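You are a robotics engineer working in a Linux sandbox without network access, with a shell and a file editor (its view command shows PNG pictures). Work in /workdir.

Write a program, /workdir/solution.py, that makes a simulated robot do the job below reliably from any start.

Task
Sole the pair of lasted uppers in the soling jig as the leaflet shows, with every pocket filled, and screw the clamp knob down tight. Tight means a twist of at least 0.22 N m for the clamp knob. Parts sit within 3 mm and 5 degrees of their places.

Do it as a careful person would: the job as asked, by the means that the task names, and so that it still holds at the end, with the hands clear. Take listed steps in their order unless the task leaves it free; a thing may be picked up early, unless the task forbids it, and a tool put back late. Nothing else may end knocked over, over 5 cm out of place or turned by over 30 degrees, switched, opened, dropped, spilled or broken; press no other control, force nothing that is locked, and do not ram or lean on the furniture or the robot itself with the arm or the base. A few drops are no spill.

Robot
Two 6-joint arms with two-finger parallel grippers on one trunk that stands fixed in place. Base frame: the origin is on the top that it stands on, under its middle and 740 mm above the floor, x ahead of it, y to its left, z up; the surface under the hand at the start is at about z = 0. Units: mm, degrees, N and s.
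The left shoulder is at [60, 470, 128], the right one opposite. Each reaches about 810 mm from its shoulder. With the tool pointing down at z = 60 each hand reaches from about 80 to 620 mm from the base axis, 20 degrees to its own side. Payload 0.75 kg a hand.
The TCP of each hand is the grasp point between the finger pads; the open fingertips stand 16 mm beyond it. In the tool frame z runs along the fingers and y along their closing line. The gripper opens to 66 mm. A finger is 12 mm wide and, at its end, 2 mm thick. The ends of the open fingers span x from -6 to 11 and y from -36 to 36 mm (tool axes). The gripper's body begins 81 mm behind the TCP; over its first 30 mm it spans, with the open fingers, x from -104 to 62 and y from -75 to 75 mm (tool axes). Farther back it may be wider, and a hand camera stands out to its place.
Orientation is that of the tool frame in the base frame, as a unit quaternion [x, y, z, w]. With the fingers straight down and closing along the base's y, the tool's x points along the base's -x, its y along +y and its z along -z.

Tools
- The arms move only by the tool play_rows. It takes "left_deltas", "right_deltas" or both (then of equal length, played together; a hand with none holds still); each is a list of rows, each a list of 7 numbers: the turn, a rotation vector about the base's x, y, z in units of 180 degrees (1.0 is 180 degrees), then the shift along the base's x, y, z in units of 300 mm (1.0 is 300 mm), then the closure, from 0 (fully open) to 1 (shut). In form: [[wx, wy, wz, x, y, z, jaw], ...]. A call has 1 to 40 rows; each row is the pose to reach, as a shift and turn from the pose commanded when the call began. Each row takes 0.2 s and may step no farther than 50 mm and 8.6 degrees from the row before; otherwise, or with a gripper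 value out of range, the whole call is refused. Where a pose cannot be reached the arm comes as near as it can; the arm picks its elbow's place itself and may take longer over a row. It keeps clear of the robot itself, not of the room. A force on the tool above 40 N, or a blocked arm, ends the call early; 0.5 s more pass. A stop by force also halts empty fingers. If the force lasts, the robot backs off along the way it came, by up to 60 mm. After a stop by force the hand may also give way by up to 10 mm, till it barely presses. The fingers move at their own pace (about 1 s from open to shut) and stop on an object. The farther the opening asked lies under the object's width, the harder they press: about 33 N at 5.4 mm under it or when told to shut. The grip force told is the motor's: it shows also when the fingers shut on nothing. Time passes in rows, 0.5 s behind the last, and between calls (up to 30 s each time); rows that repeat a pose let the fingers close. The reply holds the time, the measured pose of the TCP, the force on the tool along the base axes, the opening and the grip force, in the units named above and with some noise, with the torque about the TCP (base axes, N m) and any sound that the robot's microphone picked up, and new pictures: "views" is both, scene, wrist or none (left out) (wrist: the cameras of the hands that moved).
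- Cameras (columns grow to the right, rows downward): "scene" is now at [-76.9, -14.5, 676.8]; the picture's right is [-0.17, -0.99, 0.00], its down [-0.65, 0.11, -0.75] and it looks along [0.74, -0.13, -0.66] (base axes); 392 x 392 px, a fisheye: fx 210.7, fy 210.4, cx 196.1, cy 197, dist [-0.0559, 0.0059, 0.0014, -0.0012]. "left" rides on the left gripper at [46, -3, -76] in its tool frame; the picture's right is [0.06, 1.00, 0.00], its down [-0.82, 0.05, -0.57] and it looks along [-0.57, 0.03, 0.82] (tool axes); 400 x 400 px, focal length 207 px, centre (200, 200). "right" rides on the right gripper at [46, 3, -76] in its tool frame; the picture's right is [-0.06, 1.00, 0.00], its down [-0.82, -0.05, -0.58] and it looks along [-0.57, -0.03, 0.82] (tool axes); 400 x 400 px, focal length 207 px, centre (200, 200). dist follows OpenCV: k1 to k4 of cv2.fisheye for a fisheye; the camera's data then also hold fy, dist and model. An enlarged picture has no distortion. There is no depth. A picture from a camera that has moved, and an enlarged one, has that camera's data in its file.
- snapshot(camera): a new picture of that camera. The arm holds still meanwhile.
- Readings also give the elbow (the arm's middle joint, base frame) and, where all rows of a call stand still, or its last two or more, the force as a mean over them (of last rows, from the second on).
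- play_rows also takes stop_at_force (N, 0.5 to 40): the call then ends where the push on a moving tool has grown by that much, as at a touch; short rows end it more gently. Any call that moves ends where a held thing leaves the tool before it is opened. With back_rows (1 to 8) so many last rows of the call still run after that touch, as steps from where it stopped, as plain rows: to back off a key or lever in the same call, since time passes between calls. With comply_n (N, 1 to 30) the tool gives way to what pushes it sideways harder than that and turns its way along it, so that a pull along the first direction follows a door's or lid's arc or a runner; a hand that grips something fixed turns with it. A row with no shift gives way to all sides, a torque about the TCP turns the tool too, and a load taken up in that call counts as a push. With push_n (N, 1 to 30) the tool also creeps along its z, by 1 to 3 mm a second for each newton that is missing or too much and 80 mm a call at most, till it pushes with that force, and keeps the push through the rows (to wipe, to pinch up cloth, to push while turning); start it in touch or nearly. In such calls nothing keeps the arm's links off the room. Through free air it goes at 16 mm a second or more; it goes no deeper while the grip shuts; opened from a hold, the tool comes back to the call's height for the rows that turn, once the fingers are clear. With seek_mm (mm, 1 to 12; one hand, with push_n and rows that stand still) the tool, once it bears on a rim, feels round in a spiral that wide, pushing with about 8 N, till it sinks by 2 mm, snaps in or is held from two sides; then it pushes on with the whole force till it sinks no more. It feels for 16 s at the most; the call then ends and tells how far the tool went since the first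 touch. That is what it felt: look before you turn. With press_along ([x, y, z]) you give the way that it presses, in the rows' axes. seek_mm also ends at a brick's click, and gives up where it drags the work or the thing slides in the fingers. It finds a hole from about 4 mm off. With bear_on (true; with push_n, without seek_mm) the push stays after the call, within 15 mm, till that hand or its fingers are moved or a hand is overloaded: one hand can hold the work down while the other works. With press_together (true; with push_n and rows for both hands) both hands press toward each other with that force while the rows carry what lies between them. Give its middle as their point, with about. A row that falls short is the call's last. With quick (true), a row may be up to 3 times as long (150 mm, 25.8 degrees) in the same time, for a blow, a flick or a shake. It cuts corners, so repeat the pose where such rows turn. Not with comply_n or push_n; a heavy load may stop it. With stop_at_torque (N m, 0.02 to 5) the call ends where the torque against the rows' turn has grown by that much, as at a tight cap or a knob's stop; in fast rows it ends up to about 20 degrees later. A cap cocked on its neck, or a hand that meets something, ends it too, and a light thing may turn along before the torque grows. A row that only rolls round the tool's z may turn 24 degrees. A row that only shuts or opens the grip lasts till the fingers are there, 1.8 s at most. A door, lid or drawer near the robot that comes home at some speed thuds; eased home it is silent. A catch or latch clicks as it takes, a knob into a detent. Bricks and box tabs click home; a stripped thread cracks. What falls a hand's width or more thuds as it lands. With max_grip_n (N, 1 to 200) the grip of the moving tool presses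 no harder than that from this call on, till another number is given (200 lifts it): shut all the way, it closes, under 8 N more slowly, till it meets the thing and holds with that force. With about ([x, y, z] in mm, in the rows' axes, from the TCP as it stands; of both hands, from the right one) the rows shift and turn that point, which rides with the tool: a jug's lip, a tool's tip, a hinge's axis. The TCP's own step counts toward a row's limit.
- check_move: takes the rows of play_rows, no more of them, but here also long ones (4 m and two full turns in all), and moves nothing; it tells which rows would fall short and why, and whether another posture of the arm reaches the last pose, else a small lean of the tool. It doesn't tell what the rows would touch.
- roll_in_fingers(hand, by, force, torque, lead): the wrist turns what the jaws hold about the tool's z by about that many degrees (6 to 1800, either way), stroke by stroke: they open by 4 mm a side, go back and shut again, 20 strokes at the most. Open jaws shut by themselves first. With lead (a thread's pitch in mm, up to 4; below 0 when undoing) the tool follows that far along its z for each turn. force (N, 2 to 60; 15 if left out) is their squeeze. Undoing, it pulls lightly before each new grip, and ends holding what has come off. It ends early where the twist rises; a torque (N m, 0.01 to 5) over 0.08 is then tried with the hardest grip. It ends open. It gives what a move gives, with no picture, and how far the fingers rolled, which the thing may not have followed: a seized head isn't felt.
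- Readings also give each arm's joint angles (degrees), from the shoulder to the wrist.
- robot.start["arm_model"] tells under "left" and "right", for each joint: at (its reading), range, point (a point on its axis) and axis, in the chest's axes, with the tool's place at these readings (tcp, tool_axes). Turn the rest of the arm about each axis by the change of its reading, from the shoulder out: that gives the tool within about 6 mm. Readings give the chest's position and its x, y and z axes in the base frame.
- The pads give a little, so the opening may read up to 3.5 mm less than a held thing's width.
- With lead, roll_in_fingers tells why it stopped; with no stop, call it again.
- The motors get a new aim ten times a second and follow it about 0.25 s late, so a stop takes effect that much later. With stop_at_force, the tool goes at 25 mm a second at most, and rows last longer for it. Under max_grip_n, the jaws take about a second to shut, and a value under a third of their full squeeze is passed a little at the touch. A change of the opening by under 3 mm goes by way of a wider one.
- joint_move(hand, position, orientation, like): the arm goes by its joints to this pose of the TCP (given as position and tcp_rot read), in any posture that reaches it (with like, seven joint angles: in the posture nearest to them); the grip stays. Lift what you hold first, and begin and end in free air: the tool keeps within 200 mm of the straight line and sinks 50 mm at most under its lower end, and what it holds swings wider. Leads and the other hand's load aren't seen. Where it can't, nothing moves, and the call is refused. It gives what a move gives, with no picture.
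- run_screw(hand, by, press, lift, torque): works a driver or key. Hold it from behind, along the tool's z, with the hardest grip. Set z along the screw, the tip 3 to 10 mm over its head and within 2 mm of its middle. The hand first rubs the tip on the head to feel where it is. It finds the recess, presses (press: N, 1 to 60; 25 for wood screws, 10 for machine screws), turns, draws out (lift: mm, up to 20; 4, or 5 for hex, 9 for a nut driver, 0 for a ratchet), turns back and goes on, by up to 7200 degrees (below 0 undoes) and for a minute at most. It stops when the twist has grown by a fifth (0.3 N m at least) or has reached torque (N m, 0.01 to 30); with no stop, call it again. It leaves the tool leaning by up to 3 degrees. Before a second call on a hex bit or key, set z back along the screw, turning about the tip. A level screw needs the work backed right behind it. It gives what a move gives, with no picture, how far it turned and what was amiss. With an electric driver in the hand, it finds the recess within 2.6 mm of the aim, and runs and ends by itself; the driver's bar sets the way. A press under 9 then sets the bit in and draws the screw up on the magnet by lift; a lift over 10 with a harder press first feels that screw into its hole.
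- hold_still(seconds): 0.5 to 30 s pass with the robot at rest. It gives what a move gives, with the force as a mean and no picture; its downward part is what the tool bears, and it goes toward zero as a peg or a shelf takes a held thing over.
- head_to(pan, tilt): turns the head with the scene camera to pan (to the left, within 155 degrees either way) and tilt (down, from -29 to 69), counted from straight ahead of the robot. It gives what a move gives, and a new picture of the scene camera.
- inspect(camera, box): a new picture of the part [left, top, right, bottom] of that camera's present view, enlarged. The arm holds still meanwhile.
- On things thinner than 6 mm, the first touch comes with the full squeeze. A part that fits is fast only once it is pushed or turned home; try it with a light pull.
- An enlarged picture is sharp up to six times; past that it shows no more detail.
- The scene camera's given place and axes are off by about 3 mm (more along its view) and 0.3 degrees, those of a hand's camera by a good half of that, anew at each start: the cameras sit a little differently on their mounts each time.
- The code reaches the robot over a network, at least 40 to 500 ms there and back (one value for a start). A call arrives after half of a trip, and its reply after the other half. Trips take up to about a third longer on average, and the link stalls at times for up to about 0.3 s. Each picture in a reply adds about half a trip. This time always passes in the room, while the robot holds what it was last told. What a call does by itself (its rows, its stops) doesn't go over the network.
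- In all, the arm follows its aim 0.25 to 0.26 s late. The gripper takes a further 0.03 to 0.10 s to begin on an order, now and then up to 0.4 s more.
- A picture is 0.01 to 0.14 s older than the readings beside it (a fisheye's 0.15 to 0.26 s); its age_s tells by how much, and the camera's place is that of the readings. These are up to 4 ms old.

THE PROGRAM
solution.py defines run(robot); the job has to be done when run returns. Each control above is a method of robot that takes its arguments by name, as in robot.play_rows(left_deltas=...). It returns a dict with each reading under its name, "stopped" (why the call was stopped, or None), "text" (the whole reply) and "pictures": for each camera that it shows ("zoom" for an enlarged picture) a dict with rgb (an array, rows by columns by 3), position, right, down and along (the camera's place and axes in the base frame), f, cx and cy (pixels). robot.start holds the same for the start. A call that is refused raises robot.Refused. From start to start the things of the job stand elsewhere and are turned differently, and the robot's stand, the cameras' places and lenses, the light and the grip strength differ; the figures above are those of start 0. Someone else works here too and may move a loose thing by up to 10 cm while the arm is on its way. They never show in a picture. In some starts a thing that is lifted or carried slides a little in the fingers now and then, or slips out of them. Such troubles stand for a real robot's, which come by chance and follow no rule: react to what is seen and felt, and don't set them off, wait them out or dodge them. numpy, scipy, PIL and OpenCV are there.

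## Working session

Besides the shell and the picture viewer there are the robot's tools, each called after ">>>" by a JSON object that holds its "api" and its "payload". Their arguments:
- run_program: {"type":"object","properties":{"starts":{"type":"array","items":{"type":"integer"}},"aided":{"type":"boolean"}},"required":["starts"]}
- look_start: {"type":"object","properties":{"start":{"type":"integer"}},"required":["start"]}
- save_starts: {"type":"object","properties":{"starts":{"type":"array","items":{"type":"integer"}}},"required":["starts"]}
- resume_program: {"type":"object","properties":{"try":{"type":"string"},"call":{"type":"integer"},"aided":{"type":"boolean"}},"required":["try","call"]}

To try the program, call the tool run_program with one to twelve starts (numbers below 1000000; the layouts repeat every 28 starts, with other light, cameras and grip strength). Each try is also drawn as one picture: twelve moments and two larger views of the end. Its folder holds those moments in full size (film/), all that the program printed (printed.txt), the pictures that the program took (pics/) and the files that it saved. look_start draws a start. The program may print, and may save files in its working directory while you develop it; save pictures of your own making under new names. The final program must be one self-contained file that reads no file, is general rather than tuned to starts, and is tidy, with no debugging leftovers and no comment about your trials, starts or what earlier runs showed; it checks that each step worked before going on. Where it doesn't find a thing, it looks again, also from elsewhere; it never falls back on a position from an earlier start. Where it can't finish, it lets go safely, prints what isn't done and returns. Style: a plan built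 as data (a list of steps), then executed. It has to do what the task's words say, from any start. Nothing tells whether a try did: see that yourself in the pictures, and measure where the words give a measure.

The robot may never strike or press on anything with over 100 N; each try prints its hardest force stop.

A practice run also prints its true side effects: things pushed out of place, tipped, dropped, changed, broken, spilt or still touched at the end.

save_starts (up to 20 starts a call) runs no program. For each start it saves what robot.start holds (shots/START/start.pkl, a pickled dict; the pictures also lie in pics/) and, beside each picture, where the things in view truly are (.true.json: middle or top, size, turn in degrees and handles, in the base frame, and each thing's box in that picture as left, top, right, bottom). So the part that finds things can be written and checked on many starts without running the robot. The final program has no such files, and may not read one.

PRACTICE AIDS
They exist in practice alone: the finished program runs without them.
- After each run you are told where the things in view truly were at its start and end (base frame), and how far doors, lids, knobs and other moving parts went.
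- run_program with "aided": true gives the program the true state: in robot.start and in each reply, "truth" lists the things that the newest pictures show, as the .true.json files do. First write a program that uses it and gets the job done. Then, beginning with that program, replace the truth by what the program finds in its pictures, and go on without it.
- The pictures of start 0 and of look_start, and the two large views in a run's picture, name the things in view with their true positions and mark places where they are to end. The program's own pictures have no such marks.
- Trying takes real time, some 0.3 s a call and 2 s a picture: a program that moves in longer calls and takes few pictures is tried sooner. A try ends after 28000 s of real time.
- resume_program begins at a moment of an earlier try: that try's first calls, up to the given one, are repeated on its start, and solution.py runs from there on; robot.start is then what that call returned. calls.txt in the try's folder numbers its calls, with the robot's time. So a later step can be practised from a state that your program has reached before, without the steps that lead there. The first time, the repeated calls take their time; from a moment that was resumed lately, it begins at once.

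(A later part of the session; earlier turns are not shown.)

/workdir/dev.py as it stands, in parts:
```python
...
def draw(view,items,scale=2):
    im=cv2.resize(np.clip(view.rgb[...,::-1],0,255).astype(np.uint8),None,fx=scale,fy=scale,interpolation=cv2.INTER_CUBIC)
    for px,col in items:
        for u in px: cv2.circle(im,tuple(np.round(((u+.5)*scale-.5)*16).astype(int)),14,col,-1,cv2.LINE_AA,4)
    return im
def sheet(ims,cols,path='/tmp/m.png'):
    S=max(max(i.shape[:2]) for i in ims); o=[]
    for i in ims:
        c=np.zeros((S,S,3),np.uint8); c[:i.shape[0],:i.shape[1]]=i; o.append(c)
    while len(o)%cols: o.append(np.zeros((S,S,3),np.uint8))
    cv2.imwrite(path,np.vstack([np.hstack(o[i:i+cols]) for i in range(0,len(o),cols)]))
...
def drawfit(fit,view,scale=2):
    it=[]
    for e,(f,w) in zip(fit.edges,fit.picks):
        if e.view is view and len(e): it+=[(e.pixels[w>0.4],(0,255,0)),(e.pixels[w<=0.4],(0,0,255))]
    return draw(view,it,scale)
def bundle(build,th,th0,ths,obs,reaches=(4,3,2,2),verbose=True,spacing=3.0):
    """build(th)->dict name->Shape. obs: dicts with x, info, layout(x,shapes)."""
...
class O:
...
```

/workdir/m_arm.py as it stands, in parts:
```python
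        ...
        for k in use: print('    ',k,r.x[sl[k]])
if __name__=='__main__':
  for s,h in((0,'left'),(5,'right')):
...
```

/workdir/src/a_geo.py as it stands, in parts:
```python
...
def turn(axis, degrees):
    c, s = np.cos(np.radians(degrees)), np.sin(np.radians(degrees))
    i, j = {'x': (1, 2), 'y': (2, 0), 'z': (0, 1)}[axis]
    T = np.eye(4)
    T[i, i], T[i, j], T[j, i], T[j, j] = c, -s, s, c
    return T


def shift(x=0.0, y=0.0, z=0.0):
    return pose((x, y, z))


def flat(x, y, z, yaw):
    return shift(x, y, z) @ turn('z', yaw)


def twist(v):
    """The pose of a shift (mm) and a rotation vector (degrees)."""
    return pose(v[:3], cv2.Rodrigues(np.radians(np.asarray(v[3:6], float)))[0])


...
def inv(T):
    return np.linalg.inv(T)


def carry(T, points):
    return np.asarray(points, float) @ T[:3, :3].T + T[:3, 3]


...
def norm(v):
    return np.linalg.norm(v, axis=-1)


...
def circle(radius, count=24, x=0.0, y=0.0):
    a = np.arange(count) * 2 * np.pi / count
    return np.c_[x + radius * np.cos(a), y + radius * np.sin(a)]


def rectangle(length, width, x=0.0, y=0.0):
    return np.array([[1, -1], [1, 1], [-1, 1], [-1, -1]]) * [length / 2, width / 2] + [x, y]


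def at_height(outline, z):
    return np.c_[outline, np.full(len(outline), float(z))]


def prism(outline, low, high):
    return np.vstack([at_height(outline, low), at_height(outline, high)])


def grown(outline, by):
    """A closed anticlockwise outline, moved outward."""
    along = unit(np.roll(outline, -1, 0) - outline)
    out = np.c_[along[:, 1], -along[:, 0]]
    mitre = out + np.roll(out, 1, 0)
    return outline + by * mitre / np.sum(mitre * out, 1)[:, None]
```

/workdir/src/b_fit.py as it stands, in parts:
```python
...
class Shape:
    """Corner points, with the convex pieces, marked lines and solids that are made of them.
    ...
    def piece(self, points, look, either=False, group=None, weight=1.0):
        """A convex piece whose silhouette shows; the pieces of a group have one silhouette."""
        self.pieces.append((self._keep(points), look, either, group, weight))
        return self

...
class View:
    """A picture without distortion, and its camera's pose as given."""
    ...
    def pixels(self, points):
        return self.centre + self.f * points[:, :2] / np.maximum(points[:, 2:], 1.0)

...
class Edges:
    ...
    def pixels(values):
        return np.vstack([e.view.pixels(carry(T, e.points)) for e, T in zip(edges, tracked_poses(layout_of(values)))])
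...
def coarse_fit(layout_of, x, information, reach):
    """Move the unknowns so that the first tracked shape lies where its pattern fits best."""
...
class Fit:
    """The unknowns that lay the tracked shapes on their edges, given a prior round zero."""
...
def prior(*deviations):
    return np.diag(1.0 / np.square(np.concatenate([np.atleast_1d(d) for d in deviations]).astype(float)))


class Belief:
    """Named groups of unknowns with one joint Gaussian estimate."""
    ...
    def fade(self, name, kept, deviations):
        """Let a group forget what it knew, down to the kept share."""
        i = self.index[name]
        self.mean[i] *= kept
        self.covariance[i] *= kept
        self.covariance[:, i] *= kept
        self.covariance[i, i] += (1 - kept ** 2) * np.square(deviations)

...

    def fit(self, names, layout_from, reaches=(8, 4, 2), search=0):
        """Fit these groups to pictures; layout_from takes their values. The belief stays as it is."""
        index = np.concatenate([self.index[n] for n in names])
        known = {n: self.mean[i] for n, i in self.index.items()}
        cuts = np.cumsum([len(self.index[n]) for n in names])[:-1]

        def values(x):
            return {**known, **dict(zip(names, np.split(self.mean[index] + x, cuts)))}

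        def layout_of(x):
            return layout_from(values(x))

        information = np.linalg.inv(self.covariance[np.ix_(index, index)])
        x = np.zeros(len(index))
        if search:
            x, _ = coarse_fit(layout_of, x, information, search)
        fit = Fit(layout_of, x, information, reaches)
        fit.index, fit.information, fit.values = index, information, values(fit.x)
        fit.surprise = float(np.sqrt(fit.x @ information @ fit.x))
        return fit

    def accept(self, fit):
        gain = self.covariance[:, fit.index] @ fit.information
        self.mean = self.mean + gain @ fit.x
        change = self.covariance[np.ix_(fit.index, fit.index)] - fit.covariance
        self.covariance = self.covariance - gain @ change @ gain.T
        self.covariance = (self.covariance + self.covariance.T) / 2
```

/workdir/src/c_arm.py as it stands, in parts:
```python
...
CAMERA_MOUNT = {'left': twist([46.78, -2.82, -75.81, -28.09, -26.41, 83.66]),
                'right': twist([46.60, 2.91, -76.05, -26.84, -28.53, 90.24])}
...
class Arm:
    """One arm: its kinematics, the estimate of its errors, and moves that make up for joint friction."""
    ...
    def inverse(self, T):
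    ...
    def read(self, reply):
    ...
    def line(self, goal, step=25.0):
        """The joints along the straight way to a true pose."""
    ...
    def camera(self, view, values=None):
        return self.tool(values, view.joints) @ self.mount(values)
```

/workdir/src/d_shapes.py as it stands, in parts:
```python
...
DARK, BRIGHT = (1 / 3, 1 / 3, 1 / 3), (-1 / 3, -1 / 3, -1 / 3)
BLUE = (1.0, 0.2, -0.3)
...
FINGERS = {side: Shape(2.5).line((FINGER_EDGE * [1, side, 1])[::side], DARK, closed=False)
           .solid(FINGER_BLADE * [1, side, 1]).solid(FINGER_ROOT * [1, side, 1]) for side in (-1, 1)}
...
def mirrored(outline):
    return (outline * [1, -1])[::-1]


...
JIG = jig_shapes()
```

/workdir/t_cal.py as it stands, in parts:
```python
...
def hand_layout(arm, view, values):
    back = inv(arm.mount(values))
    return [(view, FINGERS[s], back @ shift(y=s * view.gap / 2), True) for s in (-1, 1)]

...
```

```bash
cd /workdir && python - <<'E'
s=open('src/b_fit.py').read()
a=s.index("    def fit(self, names, layout_from"); b=s.index("    def accept(self, fit)")
s=s[:a]+'''    def fit(self, names, layout_from, reaches=(8, 4, 2), search=0, guesses=({},)):
        """Fit these groups to pictures; layout_from takes their values. The belief stays as it is.

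        Each guess maps (group, place) to a first offset; the best of the fits that begin there is given.
        """
        index = np.concatenate([self.index[n] for n in names])
        known = {n: self.mean[i] for n, i in self.index.items()}
        cuts = np.cumsum([len(self.index[n]) for n in names])[:-1]
        information = np.linalg.inv(self.covariance[np.ix_(index, index)])

        def values(x):
            return {**known, **dict(zip(names, np.split(self.mean[index] + x, cuts)))}

        def layout_of(x):
            return layout_from(values(x))

        def fit_from(guess):
            x = np.zeros(len(index))
            for (name, place), offset in guess.items():
                x[index == self.index[name][place]] = offset
            if search:
                x, _ = coarse_fit(layout_of, x, information, search)
            fit = Fit(layout_of, x, information, reaches)
            fit.index, fit.information, fit.values = index, information, values(fit.x)
            fit.surprise = float(np.sqrt(fit.x @ information @ fit.x))
            return fit

        return max(map(fit_from, guesses), key=lambda fit: np.dot(fit.scores, fit.counts) - fit.surprise ** 2 / 8)

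'''+s[b:]
open('src/b_fit.py','w').write(s)
E
cat > m_cams.py <<'E'
exec(open('dev.py').read()); exec(open('t_cal.py').read())
out=[]
for s in(0,5):
    class R: start=pickle.load(open(f'shots/{s}/start.pkl','rb'))
    D=pickle.load(open(f'runs/011_start{s}/log.pkl','rb')); jig=D['jig']; b=Belief(); arms={h:Arm(R,h,b) for h in('left','right')}
    L=pickle.load(open(f'runs/007_start{s}/log.pkl','rb'))
    def prep(arm,v):
        v.joints=arm.inverse(v.given@inv(arm.told_mount)); v.gap=65.9
        b.fade(arm.groups[1],0,arm.DRIFT_SPREAD); return v
    for h,arm in arms.items():
        V=[View(l['pictures'][h]) for l in L if l['tag']=='cal_'+h]
        for k,v in enumerate(V):
            prep(arm,v)
            def lay(values):
                C=inv(arm.camera(v,values))@jig
                return [(v,s,C,True) for s in JIG]+hand_layout(arm,v,values)
            if k==0:
                fit=b.fit(arm.groups[2:],lambda values:hand_layout(arm,v,values),(8,4,2),guesses=[{(arm.groups[2],2):z} for z in(-6,-3,0,3,6)]); b.accept(fit); print(fit.x,fit.scores)
                fit=b.fit(arm.groups,lay,(10,5,3,2),36,[{(arm.groups[0],5):r} for r in(-5,0,5)])
            else: fit=b.fit(arm.groups,lay,(10,5,3,2) if k<5 else (3,2),24 if k<5 else 0)
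            b.accept(fit); print('%.2f/%.1f'%(fit.scores[0],fit.surprise),end=' ')
        print('\n',s,h,b[arm.groups[0]],b[arm.groups[2]])
    for d in D['data']:
        v=View.__new__(View); v.__dict__=d['view']; arm=arms[d['side']]; prep(arm,v)
        out.append(dict(s=s,t=d['t'],view=v.__dict__,cam=arm.camera(v),side=d['side']))
    if s==0:
        L=pickle.load(open('runs/005_start0/log.pkl','rb')); T={t['name']:t for t in json.load(open('shots/0/pics/000_scene.true.json'))['things']}
        T['clamp knob']=dict(name='clamp knob',centre=[225,-148,9],size=[36,36,18],yaw=78); T['press bar']=dict(name='press bar',centre=[575,-226,6],size=[156,28,12],yaw=-160)
        nm=dict(rout='right outsole',rmid='right midsole',rup='lasted right upper',knob='clamp knob',light='heel light',cap='press cap',bar='press bar')
        for l in L:
            if l['tag'][:2]=='z_':
                v=prep(arms['right'],View(l['pictures']['zoom'])); v.rgb=v.rgb.astype(np.uint8); out.append(dict(s=s,t=T[nm[l['tag'][2:]]],view=v.__dict__,cam=arms['right'].camera(v),side='right'))
pickle.dump(out,open('partviews.pkl','wb')); print(len(out))
E
time python m_cams.py
```

```text
[-1.45 -1.07 -4.68  0.04 -0.03 -0.15] [0.9472255865376096, 0.9852976947167197]
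0.94/1.5 0.95/0.5 0.95/0.4 0.94/0.9 0.97/1.0 0.96/0.6 0.93/0.9 0.92/1.0 0.91/0.3 0.93/0.6 0.96/1.7 0.84/2.3 0.89/1.2 0.95/0.9 0.89/1.0 0.93/0.9 0.91/0.9 0.94/1.6 0.93/0.5 0.90/1.0 0.92/0.9 0.92/1.4 0.94/1.0 0.91/1.0 0.85/1.2 0.77/1.0 0.85/1.5 0.93/0.5 0.86/1.2 0.88/1.5 0.90/0.7 0.91/1.2 
 0 left [ 1.05  0.14  0.46 -3.57  2.7   0.68  9.67  0.83  1.55  0.49  0.13 -0.04 -0.02 -0.02  0.11  0.07] [-1.48 -1.12 -4.71  0.01 -0.01 -0.16]
[ 0.21 -0.44 -0.14 -0.07 -0.1   0.01] [0.7006428842763139, 0.9980517350676573]
0.86/0.8 0.90/0.5 0.91/0.4 0.92/0.7 0.94/1.5 0.92/0.7 0.90/0.7 0.90/0.6 0.90/0.7 0.93/0.4 0.84/0.9 0.93/0.8 0.89/0.4 0.91/0.7 0.91/0.6 0.91/0.7 0.89/1.0 0.80/0.5 0.89/1.0 0.89/1.2 0.83/0.8 0.90/0.6 0.89/0.5 0.90/0.6 0.92/1.1 0.89/0.8 0.93/1.5 0.88/1.8 0.94/1.7 0.93/1.5 0.94/2.3 0.94/0.5 
 0 right [ 0.3  -0.06  0.01 -1.38  1.11  0.74  0.62  5.88 -2.6  -0.1   0.22  0.   -0.02 -0.02  0.06 -0.  ] [ 0.41 -0.62 -0.05 -0.17 -0.2   0.05]
[-1.23  0.44  4.06 -0.03  0.09 -0.  ] [0.9878798840289499, 0.9937449425811001]
0.95/0.8 0.95/0.6 0.94/0.4 0.91/1.8 0.91/1.2 0.90/2.0 0.90/2.1 0.94/1.3 0.93/1.3 0.94/1.2 0.91/2.2 0.93/1.4 0.88/2.9 0.80/3.4 0.86/2.6 0.84/2.0 0.84/1.9 0.85/1.9 0.93/2.1 0.93/2.5 0.92/2.7 0.92/1.5 0.90/1.0 0.91/1.3 0.84/1.5 0.94/2.2 0.90/2.9 0.93/2.0 0.92/1.2 0.89/0.9 0.93/1.8 0.88/1.7 
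 5 left [ 0.27 -0.51  0.26 -1.13 -2.27 -1.48 -8.23 -1.5  -0.81  0.21  0.49 -0.05 -0.   -0.03  0.06  0.02] [-0.97  0.54  4.03  0.04 -0.06  0.  ]
[ 0.88  1.37  0.83 -0.11 -0.04  0.06] [0.9656600028522415, 1.0]
0.92/1.8 0.92/0.6 0.92/0.5 0.92/1.1 0.92/1.5 0.94/1.0 0.89/0.7 0.93/0.9 0.94/0.9 0.95/0.8 0.88/0.4 0.91/1.5 0.93/1.1 0.92/0.9 0.91/1.0 0.93/1.9 0.89/0.9 0.91/1.2 0.92/1.2 0.92/1.3 0.91/1.5 0.90/0.5 0.92/0.3 0.91/0.5 0.90/0.6 0.86/0.9 0.92/0.6 0.95/0.6 0.94/1.0 0.94/0.7 0.94/1.0 0.95/1.4 
 5 right [ -0.83  -0.4   -0.06   1.58  -2.28   4.81 -11.78  -0.02   1.05  -0.43   0.49  -0.04  -0.01  -0.    -0.15  -0.08] [ 1.05  1.46  0.79 -0.06 -0.13  0.1 ]
122
real	0m18.504s
user	0m18.108s
sys	0m0.560s
```

```bash
cd /workdir && cat >> dev.py <<'E'
def partviews(name=None):
    out=[]
    for d in pickle.load(open('/workdir/partviews.pkl','rb')):
        if name and name not in d['t']['name']: continue
        v=View.__new__(View); v.__dict__=dict(d['view']); v.rgb=v.rgb.astype(np.float32); d['v']=v
        d['P']=flat(*d['t']['centre'][:2],0,d['t']['yaw']); out.append(d)
    return out
def rectify(v,C,z,L=180,W=80,k=6):
    X,Y=np.meshgrid((np.arange(L*k)+.5)/k-L/2,W/2-(np.arange(W*k)+.5)/k)
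    px=v.pixels(carry(C,np.c_[X.ravel(),Y.ravel(),np.full(X.size,z)])).reshape(*X.shape,2).astype(np.float32)
    im=np.clip(cv2.remap(v.rgb,px,None,cv2.INTER_CUBIC)[...,::-1],0,255).astype(np.uint8).copy()
    for x in range(-(L//20)*10,L//2+1,10):
        for y in range(-(W//20)*10,W//2+1,10): cv2.circle(im,(int((x+L/2)*k),int((W/2-y)*k)),3 if x==0 or y==0 else 1,(0,255,255),-1)
    return im
E
cat > a.py <<'E'
exec(open('dev.py').read())
D=partviews(sys.argv[1]); print([(i,d['s'],d['t']['name']) for i,d in enumerate(D)])
ims=[]
for i,d in enumerate(D[:int(sys.argv[2])]):
    im=draw(d['v'],[],1); cv2.putText(im,str(i),(5,20),0,.7,(0,255,255),2); ims.append(im)
sheet(ims,4)
E
python a.py midsole 12
```

```text
[(0, 0, 'right midsole'), (1, 0, 'right midsole'), (2, 0, 'right midsole'), (3, 0, 'right midsole'), (4, 0, 'right midsole'), (5, 0, 'right midsole'), (6, 0, 'left midsole'), (7, 0, 'left midsole'), (8, 0, 'left midsole'), (9, 0, 'left midsole'), (10, 0, 'left midsole'), (11, 0, 'left midsole'), (12, 0, 'right midsole'), (13, 0, 'right midsole'), (14, 5, 'left midsole'), (15, 5, 'left midsole'), (16, 5, 'left midsole'), (17, 5, 'left midsole'), (18, 5, 'left midsole'), (19, 5, 'left midsole')]
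```

View /tmp/m.png

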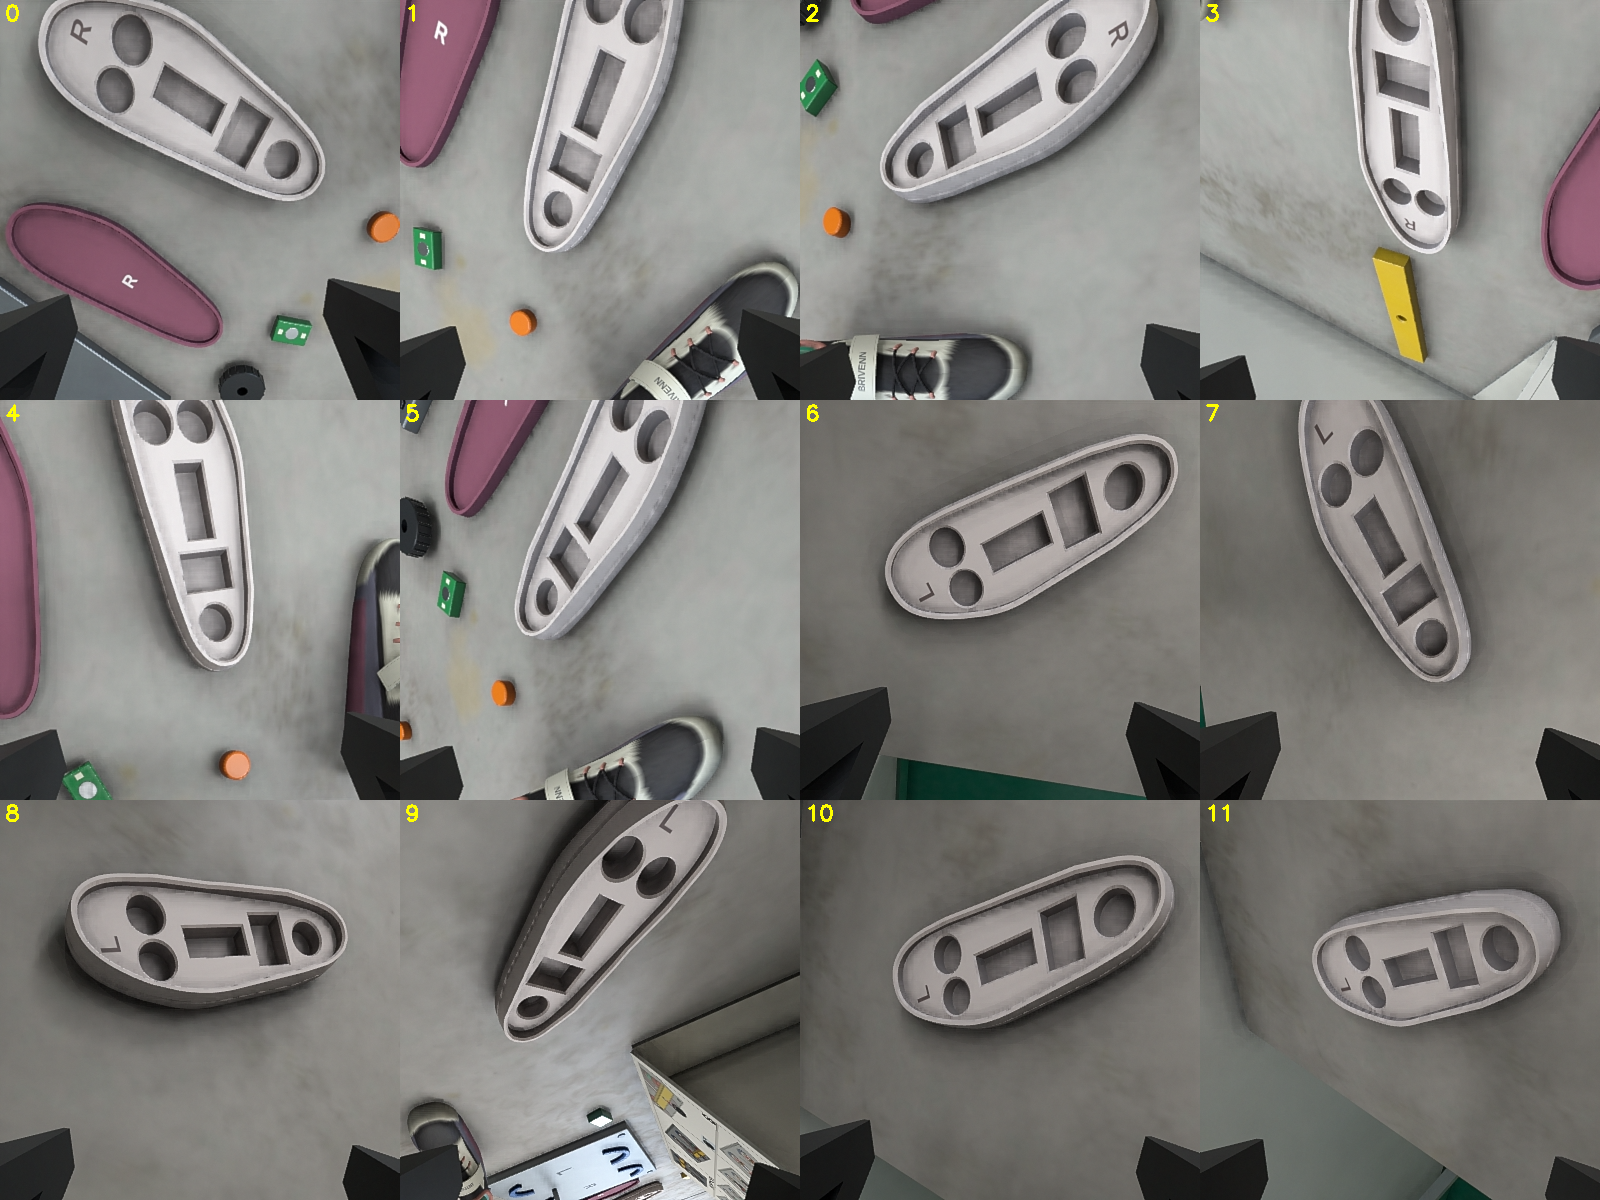

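```bash
cd /workdir && cat > a.py <<'E'
exec(open('dev.py').read())
D=partviews('midsole'); E_=partviews('outsole'); U=partviews('upper'); print([(i,d['s'],d['t']['name']) for i,d in enumerate(E_+U)])
r=lambda d,z:rectify(d['v'],inv(d['cam'])@d['P'],z,170,70,5)
cv2.imwrite('/tmp/m.png',np.vstack([np.hstack([r(D[6],23),r(D[6],17)]),np.hstack([r(D[12],23),r(D[12],17)]),np.hstack([r(E_[6],9),r(E_[0],9)])]))
E
python a.py
```

```text
[(0, 0, 'right outsole'), (1, 0, 'right outsole'), (2, 0, 'right outsole'), (3, 0, 'right outsole'), (4, 0, 'right outsole'), (5, 0, 'right outsole'), (6, 0, 'right outsole'), (7, 0, 'right outsole'), (8, 5, 'right outsole'), (9, 5, 'right outsole'), (10, 5, 'right outsole'), (11, 5, 'right outsole'), (12, 5, 'right outsole'), (13, 5, 'right outsole'), (14, 5, 'left outsole'), (15, 5, 'left outsole'), (16, 5, 'left outsole'), (17, 5, 'left outsole'), (18, 5, 'left outsole'), (19, 5, 'left outsole'), (20, 0, 'lasted right upper'), (21, 0, 'lasted right upper'), (22, 0, 'lasted right upper'), (23, 0, 'lasted right upper'), (24, 0, 'lasted right upper'), (25, 0, 'lasted right upper'), (26, 0, 'lasted left upper'), (27, 0, 'lasted left upper'), (28, 0, 'lasted left upper'), (29, 0, 'lasted left upper'), (30, 0, 'lasted left upper'), (31, 0, 'lasted left upper'), (32, 0, 'lasted right upper'), (33, 0, 'lasted right upper'), (34, 5, 'lasted right upper'), (35, 5, 'lasted right upper'), (36, 5, 'lasted right upper'), (37, 5, 'lasted right upper'), (38, 5, 'lasted right upper'), (39, 5, 'lasted right upper'), (40, 5, 'lasted left upper'), (41, 5, 'lasted left upper'), (42, 5, 'lasted left upper'), (43, 5, 'lasted left upper'), (44, 5, 'lasted left upper'), (45, 5, 'lasted left upper')]
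```

View /tmp/m.png

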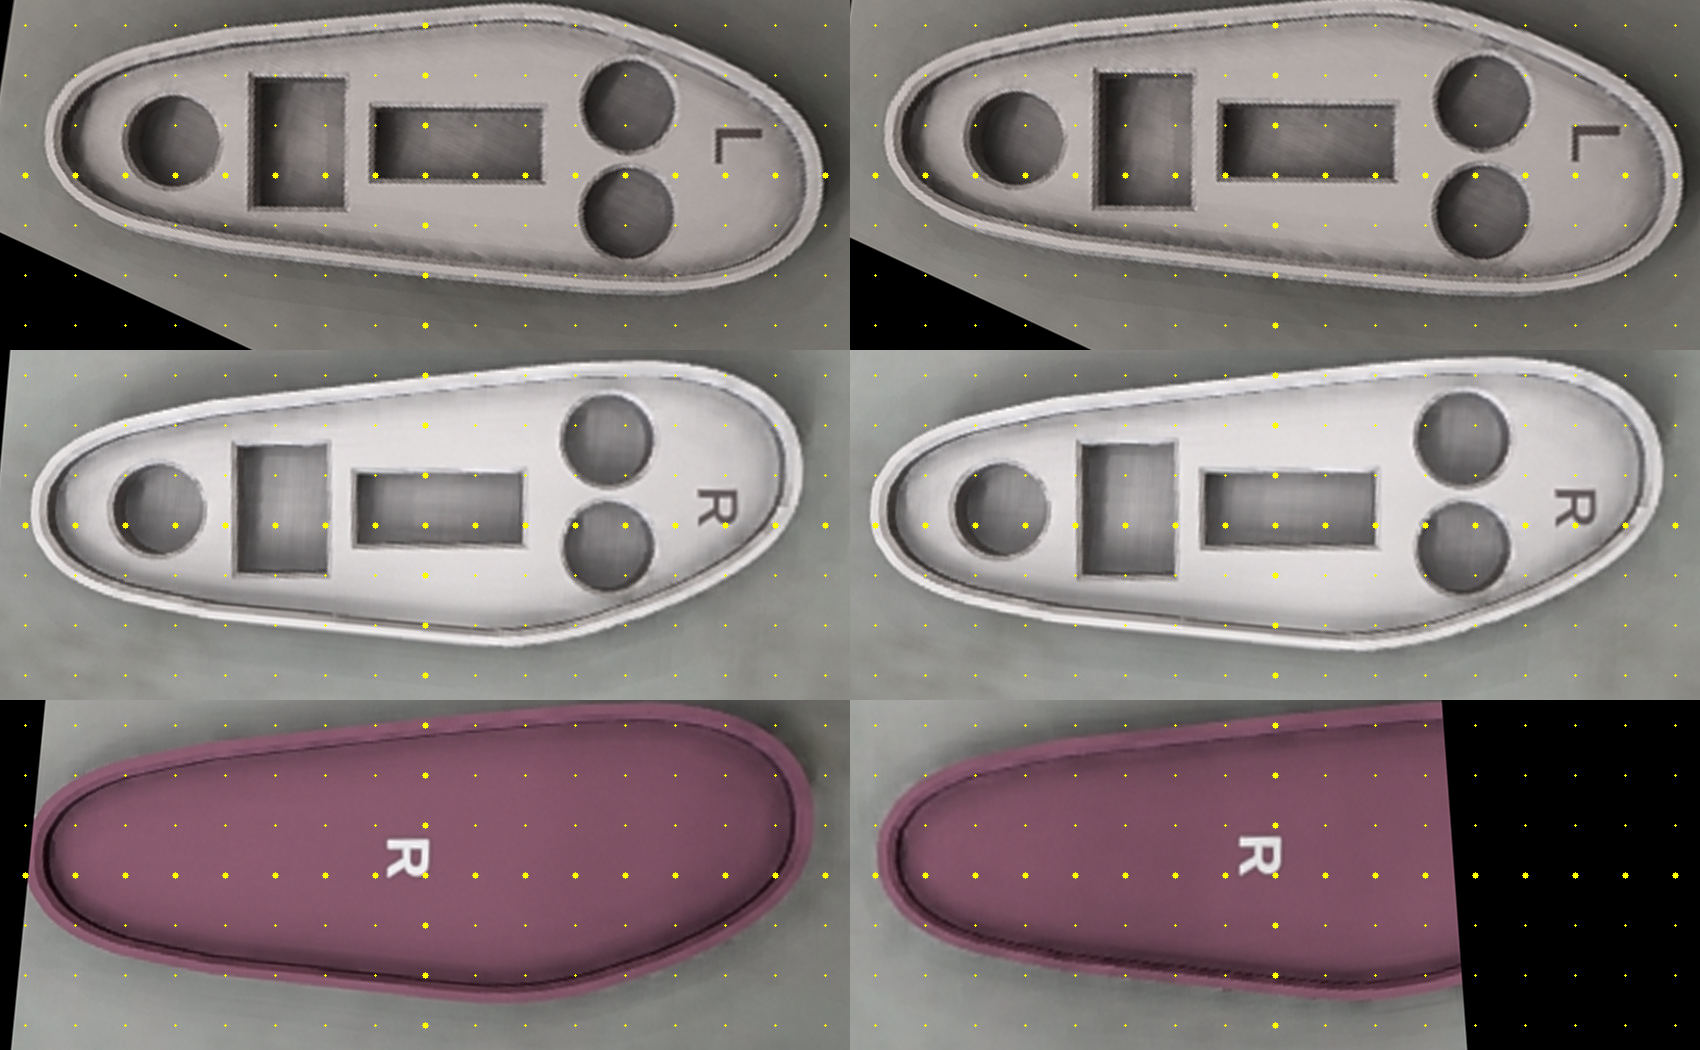

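```bash
cd /workdir && cat > a.py <<'E'
exec(open('dev.py').read())
D=partviews('upper'); ims=[]
for i in(0,2,3,5,6,8,9,11,16,17,23,25):
    d=D[i]; im=draw(d['v'],[],1); cv2.putText(im,str(i),(5,20),0,.7,(0,255,255),2); ims.append(im)
sheet(ims,4)
E
python a.py
```

```text
(no output)
```

View /tmp/m.png

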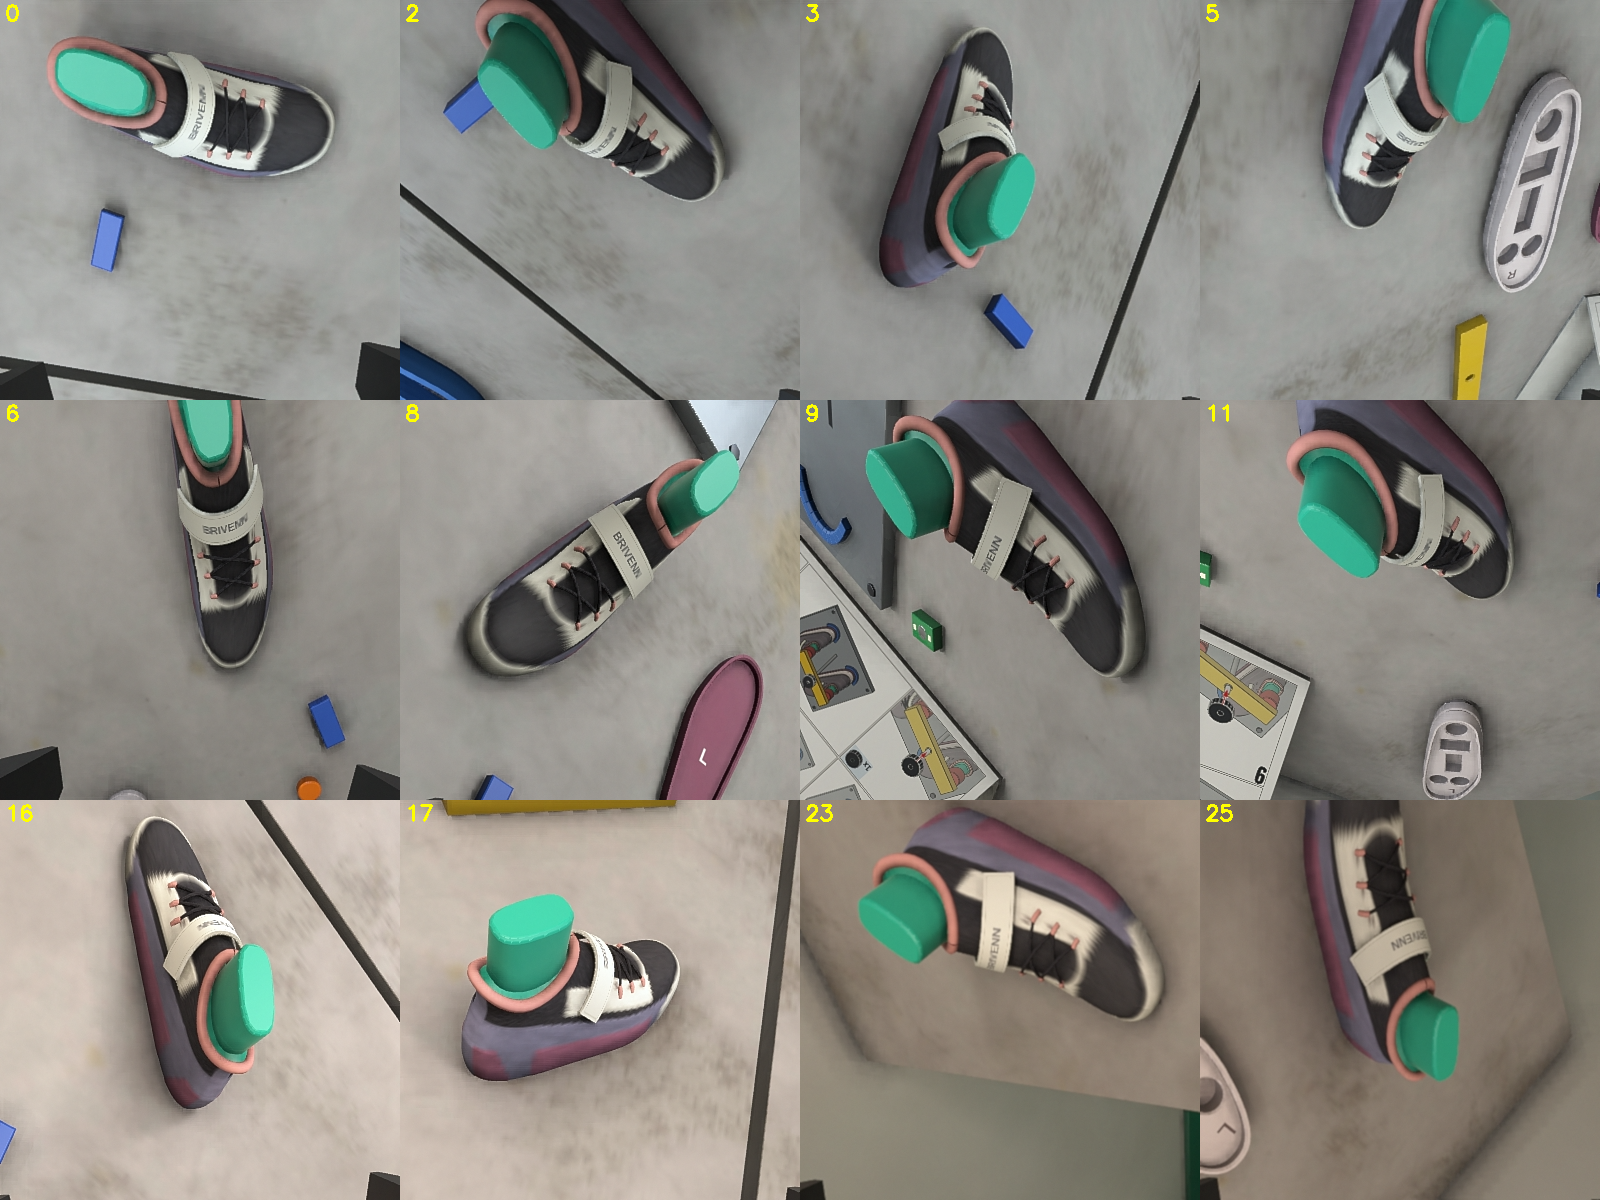

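```bash
cd /workdir && cat > m_parts.py <<'E'
exec(open('dev.py').read())
from scipy.interpolate import CubicSpline
MAGENTA=(-0.8,1.0,-0.2); TEAL=(1,-0.7,-0.3); ORANGE=(-0.7,0,0.7); GREEN=(0.6,-1,0.4); RED=(-1,0.5,0.5); YELLOW=(-0.4,-0.3,0.7)
def oval(l,w,e,n=24,x=0,y=0):
    a=np.arange(n)*2*np.pi/n; return np.c_[x+l/2*np.sign(np.cos(a))*np.abs(np.cos(a))**(2/e),y+w/2*np.sign(np.sin(a))*np.abs(np.sin(a))**(2/e)]
raw=np.array([(45,143),(55,112),(85,85),(140,60),(225,35),(380,15),(490,3),(530,3),(580,13),(680,50),(750,87),(795,120),(817,155),(823,190),(815,225),(790,255),(750,278),(690,293),(640,295),(500,280),(400,268),(230,246),(150,226),(85,200),(55,172)],float)
raw=np.c_[(raw[:,0]-425)/5-1.8,(175-raw[:,1])/5-6.6][::-1]
def resample(P,n):
    P=np.vstack([P,P[:1]]); s=np.r_[0,np.cumsum(norm(np.diff(P,axis=0))**.5)]; c=CubicSpline(s,P,bc_type='periodic'); t=np.linspace(0,s[-1],2000); Q=c(t)
    d=np.diff(Q,axis=0); ang=np.unwrap(np.arctan2(d[:,1],d[:,0])); m=np.r_[0,np.cumsum(norm(d)/25+np.abs(np.gradient(ang))*1.0)]
    return c(np.interp(np.arange(n)*m[-1]/n,m,t))
BASE=resample(raw,36); NRM=grown(BASE,1)-BASE
def fitmodel(name,P,make,reaches=(8,6,4,3,2,2),show=(),start=None,skip=()):
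    D=[d for i,d in enumerate(partviews(name)) if i not in skip]; inst=sorted({(d['s'],d['t']['name'],tuple(d['t']['centre'])) for d in D})
    keys=list(P); th0=np.concatenate([np.ravel(P[k][0]) for k in keys]).astype(float); ths=np.concatenate([np.ones(np.size(P[k][0]))*np.ravel(P[k][1]) for k in keys]); n=len(th0)
    def parse(t):
        o={};i=0
        for k in keys: m=np.size(P[k][0]); o[k]=t[i:i+m].reshape(np.shape(P[k][0])) if np.ndim(P[k][0]) else t[i]; i+=m
        return o
    S0={m:make(parse(th0),m) for m in(1,-1)}; X=[]
    for I in inst:
        d=[d for d in D if (d['s'],d['t']['name'],tuple(d['t']['centre']))==I][0]; m=-1 if 'right' in I[1] else 1
        lo=lambda x:[(d['v'],s,inv(d['cam'])@d['P']@flat(x[0],x[1],0,x[2]),True) for s in S0[m]]
        x,_=coarse_fit(lo,np.zeros(3),prior(10,10,.1),40); X.append([x[0],x[1],0,0])
    th=np.r_[th0,np.ravel(X)]; thp=th.copy(); ths=np.r_[ths,np.tile([3,3,2,.7],len(inst))]
    def build(t):
        p=parse(t); S={}
        for i,I in enumerate(inst):
            x=t[n+4*i:n+4*i+4]
            for k,s in enumerate(make(p,-1 if 'right' in I[1] else 1)): s.points=carry(flat(x[0],x[1],x[3],x[2]),s.points); s.solids=[]; S[i,k]=s
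        return S
    obs=[]
    for d in D:
        i=inst.index((d['s'],d['t']['name'],tuple(d['t']['centre']))); W=inv(d['cam'])@d['P']; v=d['v']; Mi=inv(CAMERA_MOUNT[d['side']])
        obs.append(dict(x=np.zeros(6),v=v,info=prior([.5]*3,[.12]*3),layout=lambda x,S,i=i,W=W,v=v,Mi=Mi:[(v,S[k],twist(x)@W,True) for k in S if k[0]==i]+[(v,FINGERS[s],Mi@shift(y=33*s),False) for s in(-1,1)]))
    th,sd=bundle(build,th,thp,ths,obs,reaches,verbose=False,spacing=4)
    p=parse(th); e=parse(sd)
    for k in keys: print(k,np.round(p[k],2).tolist(),'+-',np.round(np.max(e[k]),2))
    print('inst',th[n:].reshape(-1,4).round(1).tolist()); print('scores',[round(o.get('score',0),2) for o in obs]); print('cam shift',np.sqrt(np.mean([o['x']**2 for o in obs],0)))
    pickle.dump(p,open(f'model_{name}.pkl','wb'))
    if show: sheet([drawfit(O(obs[i]),obs[i]['v'],1.25) for i in show],min(3,len(show)))
    return p
def mir(o,m): return o if m>0 else mirrored(o)
def midsole(p,m):
    o=BASE+NRM*p['d'][:,None]; s=Shape(); H=p['H']; b=p['bed']
    for c in p['round']: s.line(at_height(mir(circle(p['r'],20,*c),m),b),DARK)
    s.line(at_height(mir(rectangle(*p['light']),m),b),DARK).line(at_height(mir(rectangle(*p['shank']),m),b),DARK)
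    s.line(at_height(mir(grown(o,-p['rim']),m),H),DARK).line(at_height(mir(o,m),H),BRIGHT)
    return [s]
def outsole(p,m):
    o=BASE+NRM*p['d'][:,None]; s=Shape()
    s.piece(prism(mir(o,m),p['low'],p['H']),MAGENTA).line(at_height(mir(grown(o,-p['rim']),m),p['H2']),DARK)
    return [s]
def box(look):
    def f(p,m):
        o=rectangle(p['l'],p['w']); return [Shape().piece(np.vstack([prism(o,p['c'],p['H']-p['c']),prism(grown(o,-p['c']),0,p['H'])]),look)]
    return f
def cap(p,m):
    o=oval(p['l'],p['w'],p['e']); return [Shape().piece(np.vstack([prism(o,0,p['H']-p['c']),at_height(grown(o,-p['c']),p['H'])]),RED)]
def pad(p,m):
    o=circle(p['r']); return [Shape().piece(np.vstack([prism(o,p['c'],p['H']-p['c']),prism(grown(o,-p['c']),0,p['H'])]),ORANGE)]
def knob(p,m):
    return [Shape().piece(prism(circle(p['r']),0,p['H']),DARK).line(at_height(circle(p['h']),p['H']),DARK)]
def bar(p,m):
    return [box(YELLOW)(p,m)[0].line(at_height(circle(p['h']),p['H']-p['hc']),DARK)]
if __name__=='__main__':
  for w in sys.argv[1:]:
    print('==',w)
    if w=='midsole': fitmodel(w,dict(d=(np.zeros(36),1.),H=(23,3),bed=(17,3),rim=(3,1),r=(9.5,1),round=([[-53.8,0],[39.6,7.8],[39.4,-14.2]],[1,.01,1,1,1,1]),light=([20,28,-27.8,0],1),shank=([36,16,4.8,0],[1,1,1,.01])),midsole,show=(0,3,8,9,12,16))
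    if w=='outsole': fitmodel(w,dict(d=(np.ones(36),1.),H=(9,2),H2=(9,2),low=(0,1),rim=(3,1)),outsole,show=(0,3,7,9,12,16))
    if w=='light': fitmodel(w,dict(l=(18,1),w=(26,1),H=(10,1),c=(.7,.5)),box(GREEN),(14,8,4,2,2))
    if w=='shank': fitmodel(w,dict(l=(34,1),w=(14,1),H=(10,1),c=(.7,.5)),box(BLUE),(14,8,4,2,2))
    if w=='pad': fitmodel(w,dict(r=(9,1),H=(10,1),c=(.7,.5)),pad,(14,8,4,2,2))
    if w=='cap': fitmodel(w,dict(l=(49,1),w=(28,1),e=(2.8,1),H=(18,1),c=(.7,.5)),cap,(14,8,4,2,2))
    if w=='knob': fitmodel(w,dict(r=(17.5,1),H=(18,1),h=(4,1)),knob,(14,8,4,2,2))
    if w=='bar': fitmodel(w,dict(l=(156,1),w=(28,1),H=(12,1),c=(.7,.5),h=(5,1),hc=(1,1)),bar,(14,8,4,2,2))
E
time python m_parts.py light shank pad cap knob bar outsole midsole
```

```text
== light
l 17.7 +- 0.03
w 25.6 +- 0.04
H 9.63 +- 0.49
c 0.56 +- 0.25
inst [[4.9, -1.2, -0.3, -1.4], [-1.9, 2.5, -0.7, -0.1]]
scores [np.float64(0.93), np.float64(0.8), np.float64(0.79), np.float64(0.96), np.float64(0.5), np.float64(0.72), np.float64(0.98), np.float64(0.82), np.float64(0.95), np.float64(0.22), np.float64(0.59), np.float64(0.72), np.float64(0.48), np.float64(0.84)]
cam shift [0.34 0.39 0.74 0.11 0.06 0.06]
== shank
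l 33.75 +- 0.05
w 13.85 +- 0.02
H 9.64 +- 0.25
c 0.4 +- 0.13
inst [[5.2, 1.0, 0.6, 0.2], [-1.8, 5.0, -0.3, 0.5]]
scores [np.float64(0.59), np.float64(0.69), np.float64(0.77), np.float64(0.87), np.float64(0.73), np.float64(0.69), np.float64(0.99), np.float64(0.96), np.float64(0.78), np.float64(0.81), np.float64(0.94), np.float64(0.91)]
cam shift [0.31 0.84 0.88 0.11 0.11 0.06]
== pad
r 8.91 +- 0.01
H 10.06 +- 0.37
c 1.08 +- 0.19
inst [[1.2, 4.6, 0.4, -2.3], [1.5, 3.9, -0.5, 0.7]]
scores [np.float64(0.98), np.float64(0.9), np.float64(0.93), np.float64(0.87), np.float64(0.91), np.float64(0.93), np.float64(0.97), np.float64(0.9), np.float64(0.91), np.float64(0.87), np.float64(0.88), np.float64(0.9)]
cam shift [0.18 0.37 0.31 0.05 0.03 0.03]
== cap
l 48.55 +- 0.07
w 28.25 +- 0.04
e 2.67 +- 0.01
H 17.39 +- 0.2
c 0.94 +- 0.21
inst [[3.3, 3.9, -0.1, -1.3], [1.6, 2.6, -0.9, 0.0]]
scores [np.float64(0.94), np.float64(0.93), np.float64(0.96), np.float64(0.93), np.float64(0.95), np.float64(0.94), np.float64(0.92), np.float64(0.93), np.float64(0.92), np.float64(0.88), np.float64(0.88), np.float64(0.85), np.float64(0.93), np.float64(0.95)]
cam shift [0.41 0.39 0.32 0.07 0.09 0.07]
== knob
r 18.16 +- 0.08
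H 12.2 +- 0.12
h 4.44 +- 0.03
inst [[4.9, 1.7, -4.0, 1.0]]
scores [np.float64(0.91), np.float64(0.59)]
cam shift [0.67 0.21 1.4  0.11 0.09 0.03]
== bar
l 154.05 +- 0.62
w 26.37 +- 0.18
H 11.69 +- 0.63
c -0.58 +- 0.34
h 4.71 +- 0.14
hc 1.56 +- 0.35
inst [[1.3, -3.8, 0.5, -0.8]]
scores [np.float64(0.88), np.float64(0.92)]
cam shift [0.14 0.21 0.24 0.08 0.05 0.1 ]
== outsole
d [2.04, 2.62, 3.34, 2.88, 2.42, 2.07, 2.02, 2.14, 1.98, 1.69, 1.34, 1.41, 2.07, 2.21, 2.08, 1.62, 1.41, 1.72, 2.25, 2.67, 3.28, 3.11, 2.52, 1.87, 0.91, 0.72, 0.9, 1.02, 1.23, 1.86, 2.72, 3.99, 3.42, 2.39, 1.52, 1.36] +- 0.22
H 8.52 +- 0.44
H2 6.59 +- 0.43
low 0.8 +- 0.44
rim 2.71 +- 0.02
inst [[-1.3, 3.0, -0.6, -1.0], [-2.8, -0.7, 0.4, 0.2], [3.5, 1.4, -1.4, 0.9]]
scores [np.float64(0.77), np.float64(0.85), np.float64(0.86), np.float64(0.74), np.float64(0.89), np.float64(0.86), np.float64(0.92), np.float64(0.87), np.float64(0.86), np.float64(0.8), np.float64(0.79), np.float64(0.72), np.float64(0.77), np.float64(0.74), np.float64(0.66), np.float64(0.7), np.float64(0.58), np.float64(0.65), np.float64(0.63), np.float64(0.64)]
cam shift [0.37 0.41 0.37 0.11 0.07 0.08]
== midsole
d [1.39, 2.09, 2.81, 2.27, 1.9, 1.31, 0.92, 0.7, 0.31, -0.06, -0.57, -0.65, 0.08, 0.39, 0.66, 0.49, 0.64, 1.1, 1.78, 2.32, 2.75, 2.69, 1.95, 1.21, 0.25, 0.04, 0.04, 0.03, 0.38, 0.98, 1.59, 2.54, 2.23, 1.46, 0.88, 0.71] +- 0.22
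H 19.7 +- 0.46
bed 13.9 +- 0.47
rim 3.11 +- 0.02
r 9.54 +- 0.02
round [[-53.95, 0.0], [40.09, 8.13], [40.08, -14.12]] +- 0.18
light [19.12, 26.9, -28.11, -0.0] +- 0.17
shank [34.9, 15.0, 4.73, -0.0] +- 0.17
inst [[1.9, 7.4, -0.4, 0.5], [-1.7, 3.4, 0.3, -0.9], [-3.0, -0.6, -0.4, 0.0]]
scores [np.float64(0.93), np.float64(0.71), np.float64(0.66), np.float64(0.7), np.float64(0.73), np.float64(0.67), np.float64(0.89), np.float64(0.72), np.float64(0.69), np.float64(0.64), np.float64(0.78), np.float64(0.71), np.float64(0.87), np.float64(0.68), np.float64(0.77), np.float64(0.67), np.float64(0.64), np.float64(0.57), np.float64(0.79), np.float64(0.58)]
cam shift [0.37 0.27 0.36 0.07 0.1  0.11]
real	0m6.353s
user	0m7.943s
sys	0m0.387s
```

View /tmp/m.png

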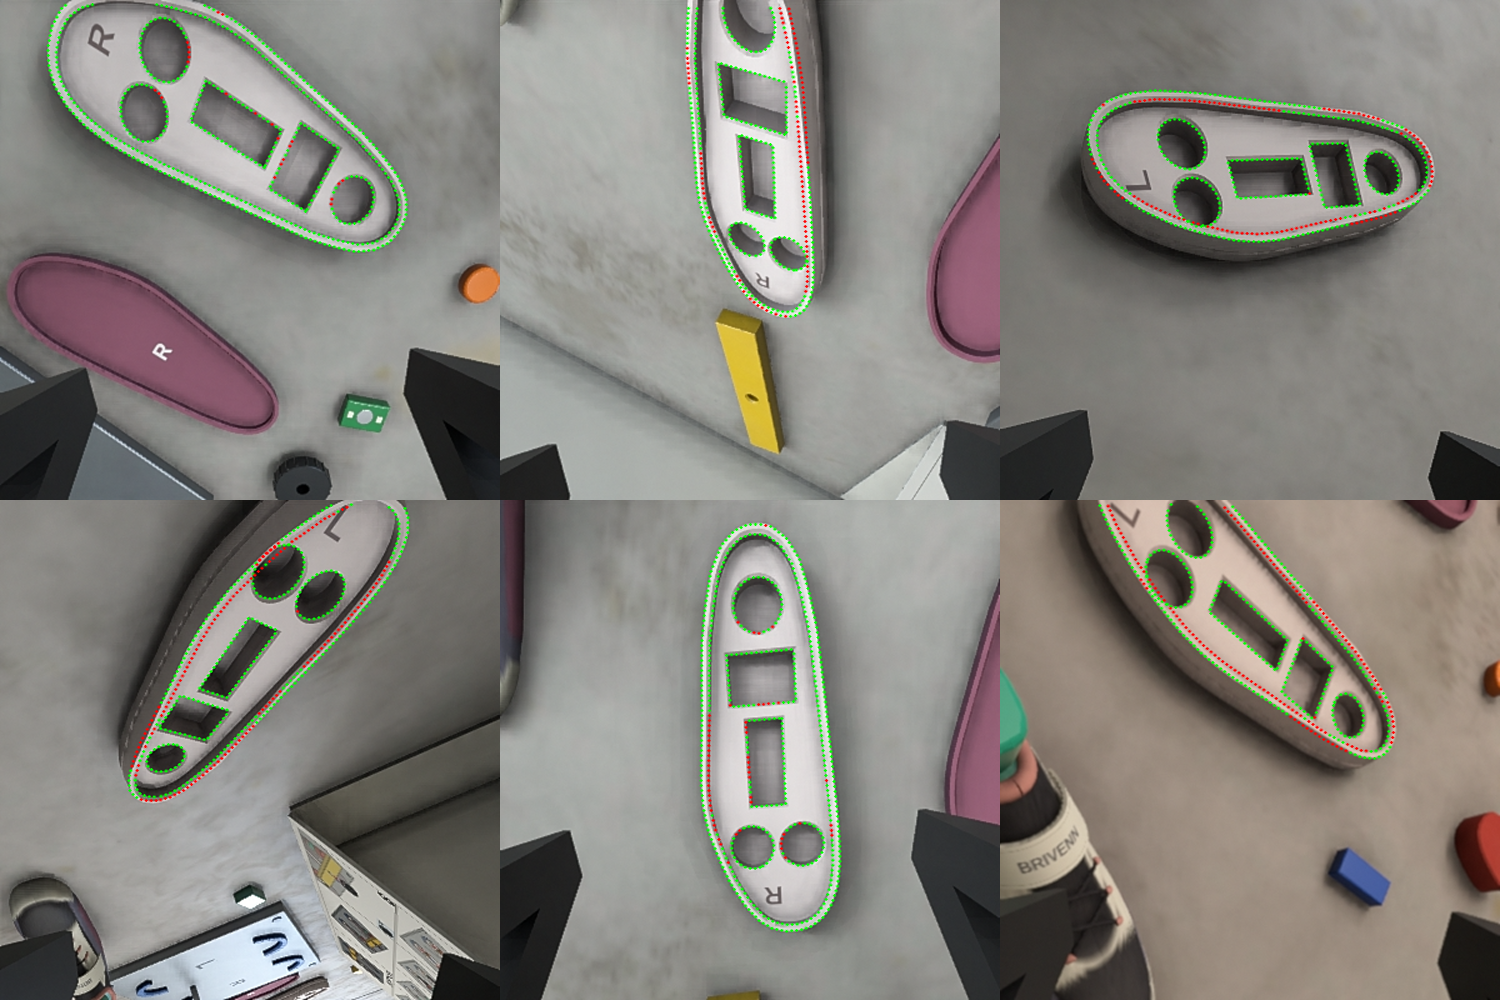

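```bash
cd /workdir && cat > a.py <<'E'
exec(open('dev.py').read())
U=partviews('upper')
def side(d,y):
    C=inv(d['cam'])@d['P']@shift(0,y,40)@turn('x',90); return rectify(d['v'],C,0,170,100,4)
r=lambda d,z:rectify(d['v'],inv(d['cam'])@d['P'],z,170,100,4)
cv2.imwrite('/tmp/m.png',np.vstack([np.hstack([r(U[0],82),r(U[12],82)]),np.hstack([r(U[0],40),r(U[12],8)]),np.hstack([side(U[17],0),side(U[23],0)])]))
E
python a.py
```

```text
(no output)
```

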